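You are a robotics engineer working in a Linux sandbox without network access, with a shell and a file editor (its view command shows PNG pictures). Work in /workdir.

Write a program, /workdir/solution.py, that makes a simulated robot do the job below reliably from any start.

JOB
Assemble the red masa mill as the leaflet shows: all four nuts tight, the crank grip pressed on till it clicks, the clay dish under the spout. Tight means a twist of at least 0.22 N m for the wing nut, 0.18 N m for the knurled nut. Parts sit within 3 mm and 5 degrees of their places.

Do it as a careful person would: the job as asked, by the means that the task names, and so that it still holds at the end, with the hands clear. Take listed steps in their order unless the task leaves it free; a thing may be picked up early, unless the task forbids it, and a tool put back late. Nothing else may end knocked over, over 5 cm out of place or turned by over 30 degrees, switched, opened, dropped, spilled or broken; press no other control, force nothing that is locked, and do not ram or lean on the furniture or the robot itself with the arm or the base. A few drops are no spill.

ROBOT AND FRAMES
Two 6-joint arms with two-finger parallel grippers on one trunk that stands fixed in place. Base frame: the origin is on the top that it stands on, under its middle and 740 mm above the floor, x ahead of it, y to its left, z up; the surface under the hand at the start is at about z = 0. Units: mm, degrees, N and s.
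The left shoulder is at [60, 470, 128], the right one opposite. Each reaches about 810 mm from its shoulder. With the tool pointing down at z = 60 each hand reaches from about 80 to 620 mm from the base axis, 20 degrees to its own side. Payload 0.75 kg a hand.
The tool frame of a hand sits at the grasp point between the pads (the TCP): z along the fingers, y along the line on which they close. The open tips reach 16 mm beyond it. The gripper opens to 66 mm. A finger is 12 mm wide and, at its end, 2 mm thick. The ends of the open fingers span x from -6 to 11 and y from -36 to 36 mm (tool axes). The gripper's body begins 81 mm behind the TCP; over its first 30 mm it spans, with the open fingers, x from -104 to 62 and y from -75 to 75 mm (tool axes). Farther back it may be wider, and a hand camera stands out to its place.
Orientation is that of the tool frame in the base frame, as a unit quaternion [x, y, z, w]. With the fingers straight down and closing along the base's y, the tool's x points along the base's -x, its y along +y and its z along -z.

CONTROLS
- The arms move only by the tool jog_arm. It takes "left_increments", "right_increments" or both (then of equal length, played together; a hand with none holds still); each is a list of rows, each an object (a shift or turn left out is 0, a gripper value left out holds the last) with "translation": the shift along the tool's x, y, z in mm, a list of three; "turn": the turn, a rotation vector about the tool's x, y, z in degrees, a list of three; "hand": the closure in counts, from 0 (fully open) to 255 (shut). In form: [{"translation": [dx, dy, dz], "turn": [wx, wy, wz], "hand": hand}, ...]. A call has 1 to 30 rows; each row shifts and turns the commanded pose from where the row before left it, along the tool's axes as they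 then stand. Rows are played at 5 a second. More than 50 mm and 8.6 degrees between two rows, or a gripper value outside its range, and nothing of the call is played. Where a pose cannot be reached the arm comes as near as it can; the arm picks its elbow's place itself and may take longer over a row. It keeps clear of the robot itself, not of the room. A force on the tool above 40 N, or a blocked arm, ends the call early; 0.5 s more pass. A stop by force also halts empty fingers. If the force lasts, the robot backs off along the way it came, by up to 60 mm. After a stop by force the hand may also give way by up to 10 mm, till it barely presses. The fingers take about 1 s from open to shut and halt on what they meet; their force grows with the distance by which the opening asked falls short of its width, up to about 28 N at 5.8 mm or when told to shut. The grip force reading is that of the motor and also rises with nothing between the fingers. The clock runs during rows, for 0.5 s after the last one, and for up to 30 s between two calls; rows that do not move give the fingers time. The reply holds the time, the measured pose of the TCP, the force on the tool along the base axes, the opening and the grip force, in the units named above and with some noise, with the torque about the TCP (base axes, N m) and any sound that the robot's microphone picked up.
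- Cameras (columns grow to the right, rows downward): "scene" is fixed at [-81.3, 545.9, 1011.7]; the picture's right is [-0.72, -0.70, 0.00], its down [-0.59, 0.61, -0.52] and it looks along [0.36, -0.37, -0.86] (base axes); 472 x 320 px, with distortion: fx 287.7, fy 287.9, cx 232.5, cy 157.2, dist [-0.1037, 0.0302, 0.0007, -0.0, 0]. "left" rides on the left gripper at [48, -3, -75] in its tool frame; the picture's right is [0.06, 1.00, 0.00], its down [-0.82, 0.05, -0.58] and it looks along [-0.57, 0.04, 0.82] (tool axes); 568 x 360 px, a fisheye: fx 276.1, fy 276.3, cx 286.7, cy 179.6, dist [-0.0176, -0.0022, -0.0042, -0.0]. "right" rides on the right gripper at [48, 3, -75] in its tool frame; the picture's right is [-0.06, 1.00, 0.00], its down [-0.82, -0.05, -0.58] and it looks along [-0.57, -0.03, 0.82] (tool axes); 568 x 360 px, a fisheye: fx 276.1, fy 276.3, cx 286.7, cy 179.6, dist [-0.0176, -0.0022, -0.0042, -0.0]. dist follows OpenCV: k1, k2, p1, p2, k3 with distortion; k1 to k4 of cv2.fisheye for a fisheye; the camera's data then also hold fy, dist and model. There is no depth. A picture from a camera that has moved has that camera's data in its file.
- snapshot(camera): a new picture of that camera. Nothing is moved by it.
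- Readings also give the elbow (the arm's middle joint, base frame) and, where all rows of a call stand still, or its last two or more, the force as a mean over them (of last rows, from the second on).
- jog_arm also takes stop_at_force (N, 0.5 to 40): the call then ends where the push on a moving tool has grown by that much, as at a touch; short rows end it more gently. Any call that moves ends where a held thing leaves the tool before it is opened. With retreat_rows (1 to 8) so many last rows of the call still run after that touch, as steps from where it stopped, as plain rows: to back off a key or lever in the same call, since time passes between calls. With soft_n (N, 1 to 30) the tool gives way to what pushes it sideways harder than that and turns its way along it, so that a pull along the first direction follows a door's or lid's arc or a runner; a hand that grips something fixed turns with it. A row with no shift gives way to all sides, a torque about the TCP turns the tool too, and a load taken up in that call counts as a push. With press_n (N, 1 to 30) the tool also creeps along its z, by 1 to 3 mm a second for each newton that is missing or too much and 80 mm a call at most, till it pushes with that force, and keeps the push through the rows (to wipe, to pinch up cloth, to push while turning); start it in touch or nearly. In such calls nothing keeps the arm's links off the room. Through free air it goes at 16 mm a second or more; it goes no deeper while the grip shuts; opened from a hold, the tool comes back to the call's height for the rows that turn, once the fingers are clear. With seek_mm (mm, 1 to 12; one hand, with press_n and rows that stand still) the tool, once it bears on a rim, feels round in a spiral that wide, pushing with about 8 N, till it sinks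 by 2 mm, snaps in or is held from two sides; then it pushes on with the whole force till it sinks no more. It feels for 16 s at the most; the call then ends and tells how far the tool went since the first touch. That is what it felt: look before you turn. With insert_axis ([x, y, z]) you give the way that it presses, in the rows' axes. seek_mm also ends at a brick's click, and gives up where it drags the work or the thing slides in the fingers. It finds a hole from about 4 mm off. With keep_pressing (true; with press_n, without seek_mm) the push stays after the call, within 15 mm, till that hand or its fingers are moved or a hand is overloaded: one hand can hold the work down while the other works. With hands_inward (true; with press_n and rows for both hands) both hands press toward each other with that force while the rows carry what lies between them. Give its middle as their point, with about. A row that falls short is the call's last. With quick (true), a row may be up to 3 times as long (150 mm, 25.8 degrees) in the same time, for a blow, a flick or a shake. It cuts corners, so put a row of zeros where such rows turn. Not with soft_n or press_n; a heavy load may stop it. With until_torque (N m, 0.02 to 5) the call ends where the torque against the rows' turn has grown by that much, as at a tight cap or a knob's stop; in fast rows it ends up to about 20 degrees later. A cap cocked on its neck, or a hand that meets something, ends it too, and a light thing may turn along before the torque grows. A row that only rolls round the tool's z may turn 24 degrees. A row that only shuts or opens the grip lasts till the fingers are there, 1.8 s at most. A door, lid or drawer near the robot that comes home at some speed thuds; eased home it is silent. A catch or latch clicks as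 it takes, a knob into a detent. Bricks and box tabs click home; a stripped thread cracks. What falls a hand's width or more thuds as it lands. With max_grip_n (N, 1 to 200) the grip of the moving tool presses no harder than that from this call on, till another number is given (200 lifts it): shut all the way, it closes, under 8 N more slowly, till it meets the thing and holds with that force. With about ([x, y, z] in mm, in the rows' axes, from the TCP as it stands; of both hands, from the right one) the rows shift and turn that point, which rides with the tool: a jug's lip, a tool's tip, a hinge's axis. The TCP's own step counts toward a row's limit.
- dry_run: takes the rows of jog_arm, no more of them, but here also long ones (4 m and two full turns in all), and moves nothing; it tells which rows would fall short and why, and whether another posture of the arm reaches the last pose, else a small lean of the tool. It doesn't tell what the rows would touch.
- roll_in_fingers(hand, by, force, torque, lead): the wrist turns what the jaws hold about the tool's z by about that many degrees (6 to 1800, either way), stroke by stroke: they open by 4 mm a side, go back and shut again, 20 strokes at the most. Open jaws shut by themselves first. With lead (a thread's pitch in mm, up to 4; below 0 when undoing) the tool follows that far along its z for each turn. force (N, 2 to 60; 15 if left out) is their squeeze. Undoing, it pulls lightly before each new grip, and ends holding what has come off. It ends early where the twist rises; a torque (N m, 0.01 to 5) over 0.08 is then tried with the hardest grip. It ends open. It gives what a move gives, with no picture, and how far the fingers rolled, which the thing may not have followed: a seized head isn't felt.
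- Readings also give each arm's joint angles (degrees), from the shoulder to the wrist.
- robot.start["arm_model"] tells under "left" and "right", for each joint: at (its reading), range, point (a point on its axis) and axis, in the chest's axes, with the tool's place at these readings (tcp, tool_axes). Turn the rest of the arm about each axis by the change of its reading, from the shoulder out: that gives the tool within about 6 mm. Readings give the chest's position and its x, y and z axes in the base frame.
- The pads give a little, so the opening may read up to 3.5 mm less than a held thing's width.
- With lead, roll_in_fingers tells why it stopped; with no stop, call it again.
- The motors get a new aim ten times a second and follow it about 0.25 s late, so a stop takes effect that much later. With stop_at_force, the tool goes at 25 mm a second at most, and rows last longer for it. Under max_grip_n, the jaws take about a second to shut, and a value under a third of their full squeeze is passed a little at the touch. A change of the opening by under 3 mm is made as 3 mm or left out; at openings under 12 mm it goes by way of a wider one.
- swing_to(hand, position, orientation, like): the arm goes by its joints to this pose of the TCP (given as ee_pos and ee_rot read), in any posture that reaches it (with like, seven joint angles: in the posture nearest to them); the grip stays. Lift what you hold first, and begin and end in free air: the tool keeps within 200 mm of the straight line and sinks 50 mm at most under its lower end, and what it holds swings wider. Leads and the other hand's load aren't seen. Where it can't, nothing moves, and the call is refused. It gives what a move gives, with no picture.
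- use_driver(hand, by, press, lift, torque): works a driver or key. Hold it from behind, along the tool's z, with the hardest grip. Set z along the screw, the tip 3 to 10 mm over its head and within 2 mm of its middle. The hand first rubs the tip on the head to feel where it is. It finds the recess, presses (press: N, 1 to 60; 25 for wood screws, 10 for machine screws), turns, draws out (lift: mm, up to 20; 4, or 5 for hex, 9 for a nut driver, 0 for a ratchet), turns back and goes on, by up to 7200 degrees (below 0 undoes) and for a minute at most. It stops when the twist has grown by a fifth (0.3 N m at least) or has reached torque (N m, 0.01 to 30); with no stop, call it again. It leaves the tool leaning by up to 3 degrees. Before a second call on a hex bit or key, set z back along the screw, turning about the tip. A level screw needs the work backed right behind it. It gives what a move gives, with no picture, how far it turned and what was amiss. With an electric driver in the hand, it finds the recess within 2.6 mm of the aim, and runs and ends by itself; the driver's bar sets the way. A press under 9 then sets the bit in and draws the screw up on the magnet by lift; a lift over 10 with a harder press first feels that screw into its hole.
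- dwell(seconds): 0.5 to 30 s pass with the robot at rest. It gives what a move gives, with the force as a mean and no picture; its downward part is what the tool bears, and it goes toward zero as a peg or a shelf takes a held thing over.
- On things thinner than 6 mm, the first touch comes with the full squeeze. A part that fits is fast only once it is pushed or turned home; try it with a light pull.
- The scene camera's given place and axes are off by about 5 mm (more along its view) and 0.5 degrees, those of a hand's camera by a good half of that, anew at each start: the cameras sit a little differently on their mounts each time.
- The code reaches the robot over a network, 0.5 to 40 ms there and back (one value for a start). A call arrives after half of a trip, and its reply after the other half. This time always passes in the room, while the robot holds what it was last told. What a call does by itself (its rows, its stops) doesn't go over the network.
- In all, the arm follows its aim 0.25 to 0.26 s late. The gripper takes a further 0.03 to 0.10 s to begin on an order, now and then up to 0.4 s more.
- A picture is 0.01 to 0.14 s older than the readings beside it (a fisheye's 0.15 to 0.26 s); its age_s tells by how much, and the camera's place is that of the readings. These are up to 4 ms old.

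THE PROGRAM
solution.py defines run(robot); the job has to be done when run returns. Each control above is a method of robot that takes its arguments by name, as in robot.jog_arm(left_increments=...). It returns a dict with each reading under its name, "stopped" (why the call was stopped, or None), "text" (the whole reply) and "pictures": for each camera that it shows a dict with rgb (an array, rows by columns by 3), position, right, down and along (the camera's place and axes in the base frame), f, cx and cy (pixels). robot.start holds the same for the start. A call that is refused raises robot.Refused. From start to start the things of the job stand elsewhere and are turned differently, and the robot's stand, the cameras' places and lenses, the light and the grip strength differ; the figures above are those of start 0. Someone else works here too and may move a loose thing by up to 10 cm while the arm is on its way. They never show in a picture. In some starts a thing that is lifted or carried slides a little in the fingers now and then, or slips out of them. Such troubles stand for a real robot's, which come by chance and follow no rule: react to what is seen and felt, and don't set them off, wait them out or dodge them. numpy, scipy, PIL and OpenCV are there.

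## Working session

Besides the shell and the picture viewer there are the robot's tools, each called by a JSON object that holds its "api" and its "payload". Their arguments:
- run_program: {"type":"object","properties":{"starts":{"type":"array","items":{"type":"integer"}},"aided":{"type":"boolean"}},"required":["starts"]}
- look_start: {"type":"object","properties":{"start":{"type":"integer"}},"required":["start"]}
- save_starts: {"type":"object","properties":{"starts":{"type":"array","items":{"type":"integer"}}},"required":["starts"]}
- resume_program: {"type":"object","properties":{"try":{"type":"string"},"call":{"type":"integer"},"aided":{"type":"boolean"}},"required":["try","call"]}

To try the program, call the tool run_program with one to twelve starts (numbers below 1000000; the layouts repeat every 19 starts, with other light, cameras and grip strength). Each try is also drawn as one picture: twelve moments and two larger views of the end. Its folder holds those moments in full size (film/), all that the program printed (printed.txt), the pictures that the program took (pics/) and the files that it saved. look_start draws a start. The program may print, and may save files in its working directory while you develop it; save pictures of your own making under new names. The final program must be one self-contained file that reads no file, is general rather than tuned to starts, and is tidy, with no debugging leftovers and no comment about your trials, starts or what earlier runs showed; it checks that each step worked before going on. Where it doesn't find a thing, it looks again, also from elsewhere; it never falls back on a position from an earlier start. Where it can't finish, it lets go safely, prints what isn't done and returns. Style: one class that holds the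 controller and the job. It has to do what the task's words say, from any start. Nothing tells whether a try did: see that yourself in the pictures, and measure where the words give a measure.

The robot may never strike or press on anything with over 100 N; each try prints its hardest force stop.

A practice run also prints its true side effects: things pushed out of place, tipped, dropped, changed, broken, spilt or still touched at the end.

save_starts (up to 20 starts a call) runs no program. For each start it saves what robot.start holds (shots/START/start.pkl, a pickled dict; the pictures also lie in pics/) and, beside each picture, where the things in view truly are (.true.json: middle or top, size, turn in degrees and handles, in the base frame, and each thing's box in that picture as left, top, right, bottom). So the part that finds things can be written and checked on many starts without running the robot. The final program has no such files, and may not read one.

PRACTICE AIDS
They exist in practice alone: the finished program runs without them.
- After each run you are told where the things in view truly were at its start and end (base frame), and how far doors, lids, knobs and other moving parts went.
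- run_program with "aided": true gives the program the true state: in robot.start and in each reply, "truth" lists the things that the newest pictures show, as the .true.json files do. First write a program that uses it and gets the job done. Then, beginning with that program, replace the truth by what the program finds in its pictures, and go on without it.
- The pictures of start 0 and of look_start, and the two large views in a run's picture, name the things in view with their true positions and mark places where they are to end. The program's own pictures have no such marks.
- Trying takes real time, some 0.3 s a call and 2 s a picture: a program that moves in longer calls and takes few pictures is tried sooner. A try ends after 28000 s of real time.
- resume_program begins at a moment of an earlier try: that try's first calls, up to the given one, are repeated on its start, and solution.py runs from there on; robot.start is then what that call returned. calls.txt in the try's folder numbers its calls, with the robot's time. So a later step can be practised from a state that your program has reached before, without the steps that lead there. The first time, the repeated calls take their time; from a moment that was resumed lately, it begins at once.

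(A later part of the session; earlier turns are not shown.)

```bash
cd /workdir; wc -l src/*.py tools/*.py; ls runs | tail -5
```

```text
   115 src/a_math.py
   111 src/b_shape.py
   224 src/c_view.py
   178 src/d_arm.py
   205 src/e_parts.py
    84 src/f_plan.py
   915 src/g_job.py
    39 tools/an6.py
    61 tools/an6b.py
     5 tools/an6c.py
    13 tools/an6d.py
    14 tools/an6e.py
    10 tools/an7.py
    75 tools/base.py
    19 tools/cal6.py
    60 tools/cal6b.py
    13 tools/crop.py
    29 tools/dev.py
    96 tools/devjob.py
    83 tools/eng.py
    61 tools/exp.py
     8 tools/f1.py
    41 tools/f2.py
    30 tools/f3.py
    22 tools/f4.py
    26 tools/f5.py
    10 tools/f5sum.py
    12 tools/f6.py
    28 tools/fake.py
     6 tools/fit2.py
    49 tools/fit_finger.py
    31 tools/fit_mill.py
   102 tools/fit_parts.py
    36 tools/geo.py
    28 tools/init_mill.py
    23 tools/j1.py
    14 tools/j2.py
    18 tools/k1.py
    13 tools/mont.py
     6 tools/mv.py
    14 tools/p1.py
    12 tools/p1sum.py
    22 tools/p2.py
    30 tools/sag.py
     6 tools/up.py
    10 tools/w1.py
    16 tools/w2.py
  3023 total
039_start4
040_start4
041_start4
042_start4
043_start4
```

```bash
cd /workdir; cat src/a_math.py src/b_shape.py
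```

```text
import collections
import dataclasses
import functools
import itertools

import cv2
import numpy as np
from scipy.spatial import ConvexHull, cKDTree
from scipy.spatial.transform import Rotation

# ----------------------------------------------------------------------------------------------
# Poses: 4 x 4 matrices in millimetres. A twist is a shift (mm) and a rotation vector (rad).
# ----------------------------------------------------------------------------------------------

UP = np.array([0.0, 0.0, 1.0])
DEG = np.pi / 180


def rotation(vector):
    return cv2.Rodrigues(np.asarray(vector, float))[0]


def rotation_vector(matrix):
    return Rotation.from_matrix(matrix[:3, :3]).as_rotvec()


def pose(position=(0, 0, 0), axes=None):
    out = np.eye(4)
    out[:3, 3] = position
    if axes is not None:
        out[:3, :3] = axes
    return out


def upright(x, y, z=0.0, yaw=0.0):
    return pose((x, y, z), rotation(UP * yaw * DEG))


def inverse(p):
    return pose(-p[:3, :3].T @ p[:3, 3], p[:3, :3].T)


def carry(p, points):
    return np.asarray(points, float) @ p[:3, :3].T + p[:3, 3]


def shifted(p, shift):
    return pose(p[:3, 3] + shift, p[:3, :3])


def raised(p, height):
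    return shifted(p, UP * height)


def spun(p, angle):
    """The pose turned about its own z axis."""
    return p @ upright(0, 0, 0, angle)


def from_twist(twist):
    return pose(twist[:3], rotation(twist[3:]))


def to_twist(p):
    return np.r_[p[:3, 3], rotation_vector(p)]


def adjoint(p):
    """Takes a twist from the frame p to its parent."""
    out = np.zeros((6, 6))
    out[:3, :3] = out[3:, 3:] = p[:3, :3]
    out[:3, 3:] = np.cross(p[:3, 3], p[:3, :3].T).T
    return out


def spread(*sigmas):
    """Covariance of a twist from three spreads in mm and three in degrees."""
    return np.diag(np.r_[sigmas[:3], np.multiply(sigmas[3:], DEG)] ** 2)


def unit(vectors):
    vectors = np.asarray(vectors, float)
    return vectors / (np.linalg.norm(vectors, axis=-1, keepdims=True) + 1e-12)


def wrap(angle, period=360.0):
    return (angle + period / 2) % period - period / 2


def yaw_of(p):
    return np.degrees(np.arctan2(p[1, 0] - p[0, 1], p[0, 0] + p[1, 1]))


def tilt_of(p):
    return np.degrees(np.arccos(np.clip(p[2, 2], -1, 1)))


def heading(vector):
    return np.degrees(np.arctan2(vector[1], vector[0]))


def direction(angle):
    return np.array([np.cos(angle * DEG), np.sin(angle * DEG), 0.0])


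def tool_axes(azimuth, lean):
    """Axes of a tool that leans from straight down so that its tips point towards the azimuth."""
    return rotation(UP * azimuth * DEG) @ rotation((0, -lean * DEG, 0)) @ np.diag([-1.0, 1.0, -1.0])


def between(a, b, share):
    turn = rotation_vector(inverse(a) @ b)
    return pose(a[:3, 3] + share * (b[:3, 3] - a[:3, 3]), a[:3, :3] @ rotation(share * turn))


# ----------------------------------------------------------------------------------------------
# Shapes: what a part looks like from a given eye, and what it hides.
# ----------------------------------------------------------------------------------------------

class Shape:
    """Turned surfaces about upright axes and convex solids, with the edges that show in a picture."""

    def __init__(self):
        self.cones, self.solids, self.rings, self.lines, self.flanks = [], [], [], [], []

    def turned(self, profile, at=(0, 0), rings=None, flanks=None):
        """A surface turned from (radius, height) corners; rings and flanks pick those that show."""
        for i, (a, b) in enumerate(zip(profile, profile[1:])):
            self.cones.append((*at, *a, *b))
            if a[1] != b[1] and (flanks is None or i in flanks):
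                self.flanks.append((*at, *a, *b))
        self.rings += [(*at, *c) for i, c in enumerate(profile) if c[0] > 0 and (rings is None or i in rings)]
        return self

    def solid(self, corners):
        hull = ConvexHull(corners)
        self.solids.append((np.unique(hull.equations.round(5), axis=0), hull.points[hull.simplices]))
        return self

    def box(self, low, high, frame=None, edges='xyz'):
        frame = np.eye(4) if frame is None else frame
        self.solid(carry(frame, list(itertools.product(*zip(low, high)))))
        for axis in ('xyz'.index(name) for name in edges):
            for corner in itertools.product(*zip(low, high)):
                if corner[axis] == low[axis]:
                    end = np.array(corner, float)
                    end[axis] = high[axis]
                    self.lines.append(carry(frame, [corner, end]))
        return self

    def path(self, *corners):
        self.lines += [np.array(pair, float) for pair in zip(corners, corners[1:])]
        return self

    def square(self, side, z):
        h = side / 2
        return self.path((h, h, z), (-h, h, z), (-h, -h, z), (h, -h, z), (h, h, z))

    def outline(self, eye, step):
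        """Points on the edges as seen from the eye, about a step apart, and their tangents."""
        points, tangents, lines = [], [], list(self.lines)
        for x, y, r, z in self.rings:
            count = max(12, int(2 * np.pi * r / step))
            a = np.arange(count) * 2 * np.pi / count
            points.append(np.c_[x + r * np.cos(a), y + r * np.sin(a), np.full(count, z)])
            tangents.append(np.c_[-np.sin(a), np.cos(a), np.zeros(count)])
        for x, y, r0, z0, r1, z1 in self.flanks:
            away = np.hypot(eye[0] - x, eye[1] - y)
            at_eye = r0 + (r1 - r0) * (eye[2] - z0) / (z1 - z0)
            if away > abs(at_eye):
                for side in (1, -1):
                    a = np.arctan2(eye[1] - y, eye[0] - x) + side * np.arccos(at_eye / away)
                    lines.append(np.array([(x + r * np.cos(a), y + r * np.sin(a), z) for r, z in ((r0, z0), (r1, z1))]))
        for a, b in lines:
            count = max(1, int(np.linalg.norm(b - a) / step))
            points.append(a + np.outer((np.arange(count) + 0.5) / count, b - a))
            tangents.append(np.tile(unit(b - a), (count, 1)))
        return np.vstack(points), np.vstack(tangents)

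    def depth(self, origins, ways, near=0.0):
        """How far each ray goes before it meets the shape (infinite where it passes by)."""
        origins, ways = np.broadcast_arrays(np.asarray(origins, np.float32), np.asarray(ways, np.float32))
        best = np.full(len(ways), np.inf, np.float32)
        with np.errstate(all='ignore'):
            for x, y, r0, z0, r1, z1 in self.cones:
                ox, oy, oz = origins[:, 0] - x, origins[:, 1] - y, origins[:, 2]
                dx, dy, dz = ways.T
                if z0 == z1:
                    t = (z0 - oz) / dz
                    r = np.hypot(ox + t * dx, oy + t * dy)
                    best = np.where((t > near) & (t < best) & (r >= min(r0, r1)) & (r <= max(r0, r1)), t, best)
                    continue
                slope = (r1 - r0) / (z1 - z0)
                r = r0 + slope * (oz - z0)
                a = dx * dx + dy * dy - (slope * dz) ** 2
                b = ox * dx + oy * dy - r * slope * dz
                root = np.sqrt(b * b - a * (ox * ox + oy * oy - r * r))
                for t in ((-b - root) / a, (-b + root) / a):
                    z = oz + t * dz
                    best = np.where((t > near) & (t < best) & (z >= min(z0, z1)) & (z <= max(z0, z1)), t, best)
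            for planes, _ in self.solids:
                facing = ways @ planes[:, :3].T + 1e-9
                t = -(origins @ planes[:, :3].T + planes[:, 3]) / facing
                enter, leave = np.where(facing < 0, t, near).max(1), np.where(facing > 0, t, np.inf).min(1)
                t = np.maximum(enter, near)
                best = np.where((leave > t) & (t < best), t, best)
        return best

    def hides(self, points, eye, near=1.0):
        ways = eye - points
        return self.depth(points, unit(ways), near) < np.linalg.norm(ways, axis=1)

    def cloud(self, step):
        """Points all over the surface, about a step apart."""
        patches = []
        for x, y, r0, z0, r1, z1 in self.cones:
            a, share = np.meshgrid(np.linspace(0, 2 * np.pi, int(12 * max(r0, r1) / step) + 6),
                                   np.linspace(0, 1, int(2 * np.hypot(r1 - r0, z1 - z0) / step) + 2))
            r = r0 + share * (r1 - r0)
            patches.append(np.dstack([x + r * np.cos(a), y + r * np.sin(a), z0 + share * (z1 - z0)]))
        for a, b, c in (triangle for _, triangles in self.solids for triangle in triangles):
            u, v = np.meshgrid(*(np.linspace(0, 1, int(2 * np.linalg.norm(side) / step) + 2) for side in (b - a, c - a)))
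            patches.append((a + u[..., None] * (b - a) + v[..., None] * (c - a))[u + v <= 1])
        corners = [triangles.reshape(-1, 3) for _, triangles in self.solids]
        points = np.vstack(corners + [patch.reshape(-1, 3) for patch in patches])
        return points[np.unique(np.floor(points / step).astype(int) @ (1 << 24, 1 << 12, 1), return_index=True)[1]]
```

```bash
cd /workdir; cat src/d_arm.py src/e_parts.py
```

```text
# ----------------------------------------------------------------------------------------------
# One arm: its joints, its errors, its hand and the room that it takes.
# ----------------------------------------------------------------------------------------------

JOINTS = [0, 1, 3, 4, 5, 6]
SAG = np.array([0, 2.8, 1.3, 3.0, 1.8, 0])                     # degrees by which a joint sags for each metre of lever
PLAY = np.array([0.12, 0.32, 0.42, 0.08, 0.2, 0.13])           # degrees by which friction holds an unloaded joint back
STIFFNESS = np.array([43, 265, 227, 10.4, 37, 10.4]) * DEG     # N m for each degree that a joint lags
OPEN = 66.0
PINCH = pose((4.3, 0, 12))                                     # where the fingertips hold, in the tool frame
TIP = np.array([0.0, 0.0, 12.0])                               # the same place on the wrist's axis


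def angle_about(axis, a, b):
    return np.degrees(np.arctan2(axis @ np.cross(a, b), a @ b - (a @ axis) * (b @ axis)))


def finger_edges(width):
    """The edges of the two fingers that stand out in the hand's own picture."""
    shape = Shape()
    for side in (1, -1):
        inner, outer = (np.array(corners) * (1, side, 1) + (0, side * width / 2, 0) for corners in (
            [(8.3, 0, 16), (-0.7, -0.1, 16), (-23.2, 6.25, -45.8)], [(9.4, 2.5, 14.9), (17.5, 20.3, -25.8)]))
        shape.path(*inner).path(*outer)
    return shape


def finger_covers(width):
    """For each finger, a polygon that hides what the finger hides from the hand's own camera."""
    corners = np.array([(9.2, 0, 16), (-0.7, 0, 16), (-27, 7.3, -56), (10, 5, -80), (25, 90, -85), (31, 90, -42),
                        (22, 27, -34), (17.5, 20.3, -25.8), (9.2, 2, 16), (9.2, 0, 16)])
    polygon = np.vstack([np.linspace(a, b, 6) for a, b in zip(corners, corners[1:])])
    return [polygon * (1, side, 1) + (0, side * width / 2, 0) for side in (1, -1)]


def loft(*sections):
    """Corners of rectangles (z, least x, most x, least y, most y)."""
    return np.array([(x, y, z) for z, *span in sections for x in span[:2] for y in span[2:]], float)


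FINGER = loft((16, -0.7, 9.3, 0, 2), (-26, -16, 21, 4.2, 19), (-50, -25, 28, 6.5, 27), (-81, -20, 20, 9, 27))
PALM = [loft((-81, -18, 20, -75, 75), (-104, -22, 22, -75, 75)),
        loft((-104, -28, 26, -34, 34), (-235, -32, 32, -34, 34)),
        loft((-78, 36, 60, -12, 12), (-104, 20, 62, -14, 14)),
        loft((-96, -105, -103, -23, 23), (-120, -113, -25, -23, 23), (-145, -70, -25, -23, 23))]


@functools.lru_cache(maxsize=None)
def hand_shape(width):
    shape = Shape()
    for corners in [FINGER * (1, side, 1) + (0, side * width / 2, 0) for side in (1, -1)] + PALM:
        shape.solid(corners)
    return shape


@functools.lru_cache(maxsize=None)
def hand_cloud(width, step):
    points = hand_shape(width).cloud(step)
    return np.vstack([points[points[:, 2] > -83], hand_shape(width).cloud(2 * step)])


class Arm:
    """Kinematics from the robot's arm model, with the joint and camera errors found so far."""

    def __init__(self, side, start):
        model, chest = start['arm_model'][side], np.round(start['chest position'])
        self.side = side
        self.zero = np.array(model['at'])[JOINTS]
        self.limits = np.array(model['range'])[JOINTS]
        self.limits[[0, 2], 1] = 76, 150    # beyond these the robot refuses, to keep the arm off its own body
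        self.points = np.array(model['point'])[JOINTS] + chest
        self.axes = unit(np.array(model['axis'])[JOINTS])
        along = self.axes[5] * np.sign(self.axes[5] @ model['tool_axes'][2])
        across = unit(np.cross(along, model['tool_axes'][0]))
        self.rest = pose(model['tcp'] + chest, np.transpose([np.cross(across, along), across, along]))
        self.shoulder = self.points[1]
        self.offsets, self.bias = np.zeros(6), np.eye(4)
        self.read(start)
        self.aim, self.sag, self.load = self.joints, np.zeros(6), None
        self.given_mount = inverse(self.rest) @ camera_pose(start['pictures'][side])
        self.mount = self.given_mount

    def read(self, reply):
        side = self.side
        self.reading = pose(reply[side + '_ee_pos'], Rotation.from_quat(reply[side + '_ee_rot']).as_matrix())
        self.joints = self.matched(np.array(reply[side + '_joint angles'])[JOINTS], 0.06, self.reading, 0.06)
        self.width = reply[side + '_width']

    def matched(self, joints, joint_error, reading, turn_error):
        """The joints that agree best with both their own rough readings and that of the tool."""
        tool = self.forward(joints)
        moves = adjoint(inverse(tool)) @ self.twists(joints)
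        weight = np.linalg.inv(spread(0.1, 0.1, 0.1, turn_error, turn_error, turn_error))
        return joints + np.linalg.solve(moves.T @ weight @ moves + np.eye(6) / joint_error ** 2,
                                        moves.T @ weight @ to_twist(inverse(tool) @ reading))

    def chain(self, joints):
        frames = [np.eye(4)]
        for point, axis, angle in zip(self.points, self.axes, (joints - self.zero) * DEG):
            turn = rotation(axis * angle)
            frames.append(frames[-1] @ pose(point - turn @ point, turn))
        return frames

    def forward(self, joints):
        return self.chain(joints)[-1] @ self.rest

    def twists(self, joints):
        """Columns: the twist of the tool in the base frame for a degree of each joint."""
        columns = []
        for frame, point, axis in zip(self.chain(joints), self.points, self.axes):
            axis = frame[:3, :3] @ axis
            columns.append(np.r_[np.cross(carry(frame, point), axis), axis] * DEG)
        return np.transpose(columns)

    def solve(self, target):
        """The joints for a tool pose, with the elbow up; None where the wrist is out of reach."""
        axes, upper, fore = self.axes, self.points[2] - self.shoulder, self.points[4] - self.points[2]
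        wrist = carry(target @ inverse(self.rest), self.points[4]) - self.shoulder
        bend = (wrist @ wrist - upper @ upper - fore @ fore) / (2 * np.linalg.norm(upper) * np.linalg.norm(fore))
        if abs(bend) >= 1:
            return None
        turns = np.zeros(6)
        turns[2] = np.degrees(np.arccos(bend)) - angle_about(axes[2], upper, fore)
        turns[0] = angle_about(axes[0], upper + fore, wrist)
        waist, elbow = rotation(axes[0] * turns[0] * DEG), rotation(axes[2] * turns[2] * DEG)
        turns[1] = angle_about(axes[1], upper + elbow @ fore, waist.T @ wrist)
        hand = (waist @ rotation(axes[1] * turns[1] * DEG) @ elbow).T @ target[:3, :3]
        pitch = np.degrees(np.arccos(np.clip(unit(fore) @ hand[:, 2], -1, 1)))
        turns[4] = pitch - angle_about(axes[4], fore, self.rest[:3, 2])
        pitched = rotation(axes[4] * turns[4] * DEG) @ self.rest[:3, :3]
        turns[3] = angle_about(axes[3], pitched[:, 2], hand[:, 2])
        turns[5] = angle_about(axes[5], self.rest[:3, 0], self.rest[:3, :3] @ pitched.T
                               @ rotation(-axes[3] * turns[3] * DEG) @ hand[:, 0])
        return wrap(self.zero + turns)

    def tool(self, joints=None):
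        """Where the tool truly is at these joint readings."""
        return self.forward((self.joints if joints is None else joints) + self.offsets) @ self.bias

    def joints_for(self, tool, margin=2.0):
        """The joint readings at which the tool is truly at this pose; None unless well within reach."""
        joints = self.solve(tool @ inverse(self.bias))
        if joints is None:
            return None
        joints = joints - self.offsets
        inside = (joints > self.limits[:, 0] + margin) & (joints < self.limits[:, 1] - margin)
        return joints if inside.all() and joints[2] > 18 + margin and joints[4] > 10 + margin else None

    def levers(self, joints, points):
        """Rows: how far a degree of each joint moves a point."""
        twists = self.twists(joints).T
        return twists[:, :3] + np.cross(twists[:, 3:], points)

    def lags(self, joints):
        """By how many degrees each joint sags, and by how many friction holds it back."""
        tool = self.forward(joints)
        wrist = carry(tool @ inverse(self.rest), self.points[4])
        levers = self.levers(joints, [wrist] * 3 + [tool[:3, 3]] * 3)[:, 2] / DEG / 1000
        return SAG * levers + self.sag, PLAY + (0, 1.6, 0, 0, 0, 0) * abs(levers)

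    def lead_for(self, force, point):
        """By how much the aims have to lead the joints to push with a force at a point."""
        return self.levers(self.joints, point) @ force / DEG / 1000 / STIFFNESS

    def links(self, joints):
        """Points along the middle of the forearm and the upper arm."""
        frames = self.chain(joints + self.offsets)
        elbow, wrist = carry(frames[2], self.points[2]), carry(frames[4], self.points[4])
        return np.vstack([np.linspace(wrist, elbow, 16), np.linspace(elbow, self.shoulder, 16)])

    def cloud(self, joints):
        """Points on and around the whole arm."""
        ball = unit(list(itertools.product((-1, 0, 1), repeat=3)))
        links = np.vstack([self.links(joints), np.linspace(self.shoulder, self.shoulder * (1, 1, 0), 6)])
        hand = carry(self.tool(joints), hand_cloud(round(self.width), 10))
        return np.vstack([(hand[:, None] + 14 * ball[::2]).reshape(-1, 3), (links[:, None] + 50 * ball).reshape(-1, 3)])


# ----------------------------------------------------------------------------------------------
# The mill and its parts. Each has its origin in the middle of its underside, with z up.
# ----------------------------------------------------------------------------------------------

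STUDS = [86.3 * direction(angle) for angle in (0, 120, 240)]
ROUND = range(0, 360, 15)
SQUARE = (0, 90, 180, 270)
CRANK_YAW = -90     # in the leaflet the crank points to the right, along the bridge

# Redness, blueness and lightness beside the table's, and how widely each may differ.
BRASS = (0.37, -0.5, -0.35), (0.15, 0.25, 0.6)
WOOD = (0.31, -0.16, -0.04), (0.12, 0.15, 0.3)
GREY = (0.13, 0.07, 0), (0.07, 0.09, 0.4)
BLACK = (0.1, 0.14, -0.95), (0.08, 0.1, 0.35)
BROWN = (0.57, -0.2, -0.25), (0.2, 0.17, 0.4)
RED = (0.9, 0, -0.65), (0.3, 0.15, 0.4)
TELLING = ('dish', 'gasket', 'bridge', 'bronze bush', 'nylon bush', 'block', 'upper plate', 'hopper', 'grinding plate', 'wiper',
           'crank', 'crank grip', 'knurled nut', 'worm', 'wing nut')


def mill_shape():
    shape = Shape().turned([(11, 47), (11, 61), (59.8, 61), (59.8, 89.8), (70, 89.8), (70, 92.8), (75, 92.8), (74, 89.8),
                            (74, 50), (40, 50), (40, 8.2)], rings=(1, 3, 6, 8), flanks=(7,))
    for stud in STUDS:
        shape.turned([(0, 116), (2.8, 116), (2.8, 89.1)], stud[:2], rings=(1,))
        shape.turned([(0, 89.1), (13.2, 89.1), (13.2, 75), (0, 75)], stud[:2], rings=(1,))
    for side in (1, -1):
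        shape.turned([(0, 198.7), (4, 198.7), (4, 180.7), (7.3, 180.7), (7.3, 23), (13, 23), (13, 8.2)], (0, side * 108.3),
                     rings=(1, 3), flanks=(1, 3))
        shape.box((-11.9, side * 121.7, 0), (11.9, side * 142.1, 6.1))
    return shape.box((-51.4, -121.7, 0), (51.4, 121.7, 8.2)).box((-103, -30, 50), (-66, 30, 74), edges='')


def block_shape():
    return Shape().box((-69, -34.8, 0), (30, 34.8, 27)).box((-53.6, -24.4, 27), (-43.4, 24.4, 36.5))


def bush_shape(flange, body, length):
    profile = [(6.2, 0), (body, 0), (body, length), (flange, length), (flange, length + 10), (7.5, length + 10),
               (6.2, length + 8.7), (6.2, 0)]
    return Shape().turned(profile, rings=(1, 3, 4, 6), flanks=(1, 3))


def spindle_shape():
    shape = Shape().turned([(0, 182), (2.9, 182), (2.9, 166.4)], rings=(1,))
    shape.turned([(0, 153.2), (6, 153.2), (6, 90)], rings=(1,)).turned([(0, 0), (6, 0), (6, 20)], rings=(1,))
    shape.box((-7, -7, 20), (7, 7, 87.5), edges='z').square(14, 87.5)
    return shape.box((-4.1, -4.1, 153.2), (4.1, 4.1, 166.4), edges='z').square(8.2, 166.4)


def wiper_shape():
    shape = Shape().turned([(0, 9), (16.2, 9), (16.2, 18), (0, 18)]).square(14.4, 18)
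    for angle in SQUARE:
        shape.box((16.5, -1.7, 0), (56, 1.7, 18), upright(0, 0, 0, angle))
    return shape


def plate_shape():
    return Shape().turned([(0, 0), (50, 0), (50, 10), (14.8, 10), (14.8, 24), (0, 24)], rings=(1, 2, 4)).square(14.4, 24)


def worm_shape():
    shape = Shape().turned([(0, 0), (12.4, 0), (12.4, 34), (0, 34)], rings=(2,), flanks=()).square(14.2, 34)
    return shape.turned([(12.4, 1), (16.5, 2), (16.5, 28), (12.4, 30)], rings=(), flanks=())


def upper_shape():
    shape = Shape().turned([(20.7, 0), (73.5, 0), (73.5, 10), (26.5, 10), (26.5, 30), (20.7, 30), (20.7, 0)],
                           rings=(1, 2, 4, 5), flanks=(3,))
    for stud in STUDS:
        shape.turned([(3.6, 0), (11.6, 0), (11.6, 10), (3.6, 10), (3.6, 0)], stud[:2], rings=(2, 3), flanks=())
    return shape


def wing_nut_shape():
    shape = Shape().turned([(3.1, 0), (6.8, 0), (6.8, 10.3), (3.1, 10.3), (3.1, 0)], rings=(1, 2, 3), flanks=(1,))
    wing = np.array([(6.8, 0, 2.8), (11.8, 0, 5.8), (16.3, 0, 11.3), (16.3, 0, 16.6), (14.5, 0, 18.4), (8.9, 0, 18.4),
                     (6.8, 0, 10.3)])
    for end in (1, -1):
        faces = [wing * (end, 1, 1) + (0, side, 0) for side in (1.8, -1.8)]
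        shape.path(*faces[0]).path(*faces[1]).path(faces[0][3], faces[1][3]).solid(np.vstack(faces))
    return shape


def bridge_shape():
    shape = Shape().turned([(10.3, 0), (18.5, 0), (18.5, 14), (11.3, 14), (10.3, 13), (10.3, 0)], rings=(1, 2, 4), flanks=(1,))
    for end in (1, -1):
        shape.turned([(4.3, 0), (11.9, 0), (11.9, 14), (5.3, 14), (4.3, 13), (4.3, 0)], (end * 108, 0), (1, 2, 4), (1,))
        shape.box((end * 15, -9, 1), (end * 100, 9, 12.5), edges='x')
    return shape


def crank_shape():
    shape = Shape().turned([(0, 0), (14, 0), (14, 14), (0, 14)]).square(8.6, 14).box((12, -6.6, 0), (100, 6.6, 8.2), edges='x')
    return shape.turned([(0, 0), (12.4, 0), (12.4, 8.9), (3.6, 8.9), (3.6, 29.5), (0, 29.5)], (110.5, 0), rings=(1, 2, 4))


def ring_shape(inner, outer, height):
    return Shape().turned([(inner, 0), (outer, 0), (outer, height), (inner, height), (inner, 0)], rings=(1, 2, 3), flanks=())


def hopper_shape():
    return Shape().turned([(27, 0), (30, 0), (30, 20), (63, 70), (60.5, 70), (27, 20), (27, 0)], rings=(1, 3, 4, 5), flanks=(1, 2))


def knurled_nut_shape():
    return Shape().turned([(0, 0), (13.7, 0), (13.7, 13), (8, 16), (0, 17)], rings=(1, 2), flanks=(1,))


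def grip_shape():
    return Shape().turned([(0, 0), (11.6, 0), (11.7, 23), (13.9, 33.3), (9, 42), (0, 42)], rings=(1, 3, 4), flanks=(1, 2, 3))


def dish_shape():
    return Shape().turned([(0, 0), (34, 0), (46, 10), (55, 39), (52, 39), (43, 12), (32, 4), (0, 4)], rings=(2, 3, 4), flanks=(2,))


Grip = collections.namedtuple('Grip', 'cost tool width')


def holds(width, point, leans, azimuths=(0,), spins=ROUND, slant=0, cost=0):
    """Grips whose fingertips reach down to a point, with a cost that grows along the list of leans."""
    grips = []
    for (rank, lean), azimuth, spin in itertools.product(enumerate(leans), azimuths, spins):
        pinch = pose(point + UP * (4 * np.cos(lean * DEG) + 5 * abs(np.sin(lean * DEG))), tool_axes(azimuth, lean))
        tipped = pose(point, rotation((slant * DEG, 0, 0))) @ pose(np.negative(point))
        grips.append(Grip(cost + rank / 2, upright(0, 0, 0, spin) @ tipped @ pinch @ inverse(PINCH), width))
    return grips


@dataclasses.dataclass(eq=False)
class Thing:
    """A part: its looks, how it is held and fitted, and its place in the base frame or in a hand."""

    name: str
    shape: Shape
    colour: tuple
    period: float = 0           # the turn after which it looks the same; 0 if it is round
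    grips: list = ()
    onto: str = 'mill'          # what it is fitted to
    seat: np.ndarray = None     # its place on that
    turns: tuple = ROUND        # the turns at which it fits its seat
    gates: tuple = ()           # heights over the seat at which it enters a narrow fit
    perch: float = 0            # the height over the seat at which it rests before it is screwed or pressed home
    drop: float = 0             # how far above the seat the fingers may have to let go
    rest: float = 0             # its height as it lies ready
    stand: tuple = None         # what it lies ready on, and where on that
    place: np.ndarray = None
    holder: Arm = None
    turn: float = 0
    seated: bool = False

    def __post_init__(self):
        self.fine, self.coarse = self.shape.cloud(3), self.shape.cloud(8)
        self.size = np.linalg.norm(self.coarse, axis=1).max()

    def where(self):
        return self.place if self.holder is None else self.holder.tool() @ self.place


def make_things():
    """The mill, the block that the spindle stands in, and the parts in the order of the leaflet."""
    any_lean, steep = (0, 10, -10, 20, -20, 30, 40, 45), (-45, -40, 45, 50, -50, 40, 35, 55, 30, 20)
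    wing_nut_grips = [grip for spin in (0, 15, -15, 30, -30, 45, -45)
                      for grip in holds(13, (0, 0, 3), any_lean, (0, 180), (spin,), cost=(spin / 25) ** 2)]
    crank_grips = [grip for x in (26, 50, 80) for grip in holds(13, (x, 0, 3), any_lean, (0, 180), (0,), cost=x / 13 - 2)]
    return [
        Thing('mill', mill_shape(), RED, 360),
        Thing('block', block_shape(), WOOD, 360),
        Thing('bronze bush', bush_shape(15.7, 10.6, 12), BRASS, 0, holds(31, (0, 0, 15), any_lean),
              'mill', upright(0, 0, 49), gates=(12,)),
        Thing('spindle', spindle_shape(), GREY, 90, holds(13, (0, 0, 72), (55, 50, 60, 65), spins=SQUARE),
              'mill', upright(0, 0, 49, 28), SQUARE, (21.5,), stand=('block', upright(0, 0, 7))),
        Thing('wiper', wiper_shape(), GREY, 90, holds(31, (0, 0, 9), steep, (45,), SQUARE),
              'spindle', upright(0, 0, 14), SQUARE, (139, 74), drop=50),
        Thing('grinding plate', plate_shape(), GREY, 90, holds(29, (0, 0, 13), steep),
              'spindle', upright(0, 0, 32), SQUARE, (121, 56), drop=40),
        Thing('worm', worm_shape(), GREY, 90, holds(32, (0, 0, 17), steep),
              'spindle', upright(0, 0, 56), SQUARE, (97, 32), drop=20),
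        Thing('gasket', ring_shape(59.8, 69.5, 4), BROWN, 0, holds(9, (0, 64.6, -1), any_lean, (0, 180)),
              'mill', upright(0, 0, 90), drop=10, rest=14),
        Thing('upper plate', upper_shape(), GREY, 120, holds(53, (0, 0, 14), steep),
              'mill', upright(0, 0, 94), (0, 120, 240), (45, 22)),
        *(Thing('wing nut', wing_nut_shape(), BRASS, 180, wing_nut_grips,
                'mill', pose(stud + UP * 104), gates=(12,), perch=6) for stud in STUDS),
        Thing('hopper', hopper_shape(), GREY, 0, holds(2, (0, 52.8, 56.7), (0, 10, -10), (0, 180), slant=-33.5),
              'mill', upright(0, 0, 104), gates=(20,)),
        Thing('bridge', bridge_shape(), RED, 180, holds(36, (0, 0, 4), any_lean, spins=(0, 180))
              + holds(36, (0, 0, 4), any_lean, spins=(-30, 30, 150, 210), cost=2),
              'mill', upright(0, 0, 180.2, 90), (0, 180), (18,)),
        Thing('nylon bush', bush_shape(14.7, 9.6, 14), BLACK, 0, holds(29, (0, 0, 17), any_lean),
              'spindle', upright(0, 0, 131.2), gates=(34.7, 21.3, 14)),
        Thing('crank', crank_shape(), GREY, 360, crank_grips + holds(7, (110.5, 0, 12), any_lean, range(0, 360, 30), (0,), cost=6),
              'spindle', upright(0, 0, 155.7), SQUARE, (26.3, 10.7)),
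        Thing('washer', ring_shape(3.4, 11.9, 3), GREY, 0, holds(23, (0, 0, -2), any_lean),
              'spindle', upright(0, 0, 169.7), gates=(12.3,), drop=8, stand=('block', upright(-48.5, 0, 37))),
        Thing('knurled nut', knurled_nut_shape(), BLACK, 0, holds(27, (0, 0, 4), any_lean),
              'spindle', upright(0, 0, 172.7), gates=(9.3,), perch=5),
        Thing('crank grip', grip_shape(), BROWN, 0, holds(24, (0, 0, 16), any_lean),
              'crank', upright(110.5, 0, 8.9), gates=(20.6,), perch=4),
        Thing('dish', dish_shape(), BROWN, 0, holds(3, (0, 49.3, 25), (0, 10, 20, -10), (0, 180), slant=-17),
              'mill', upright(-120, 0, 0)),
    ]
```

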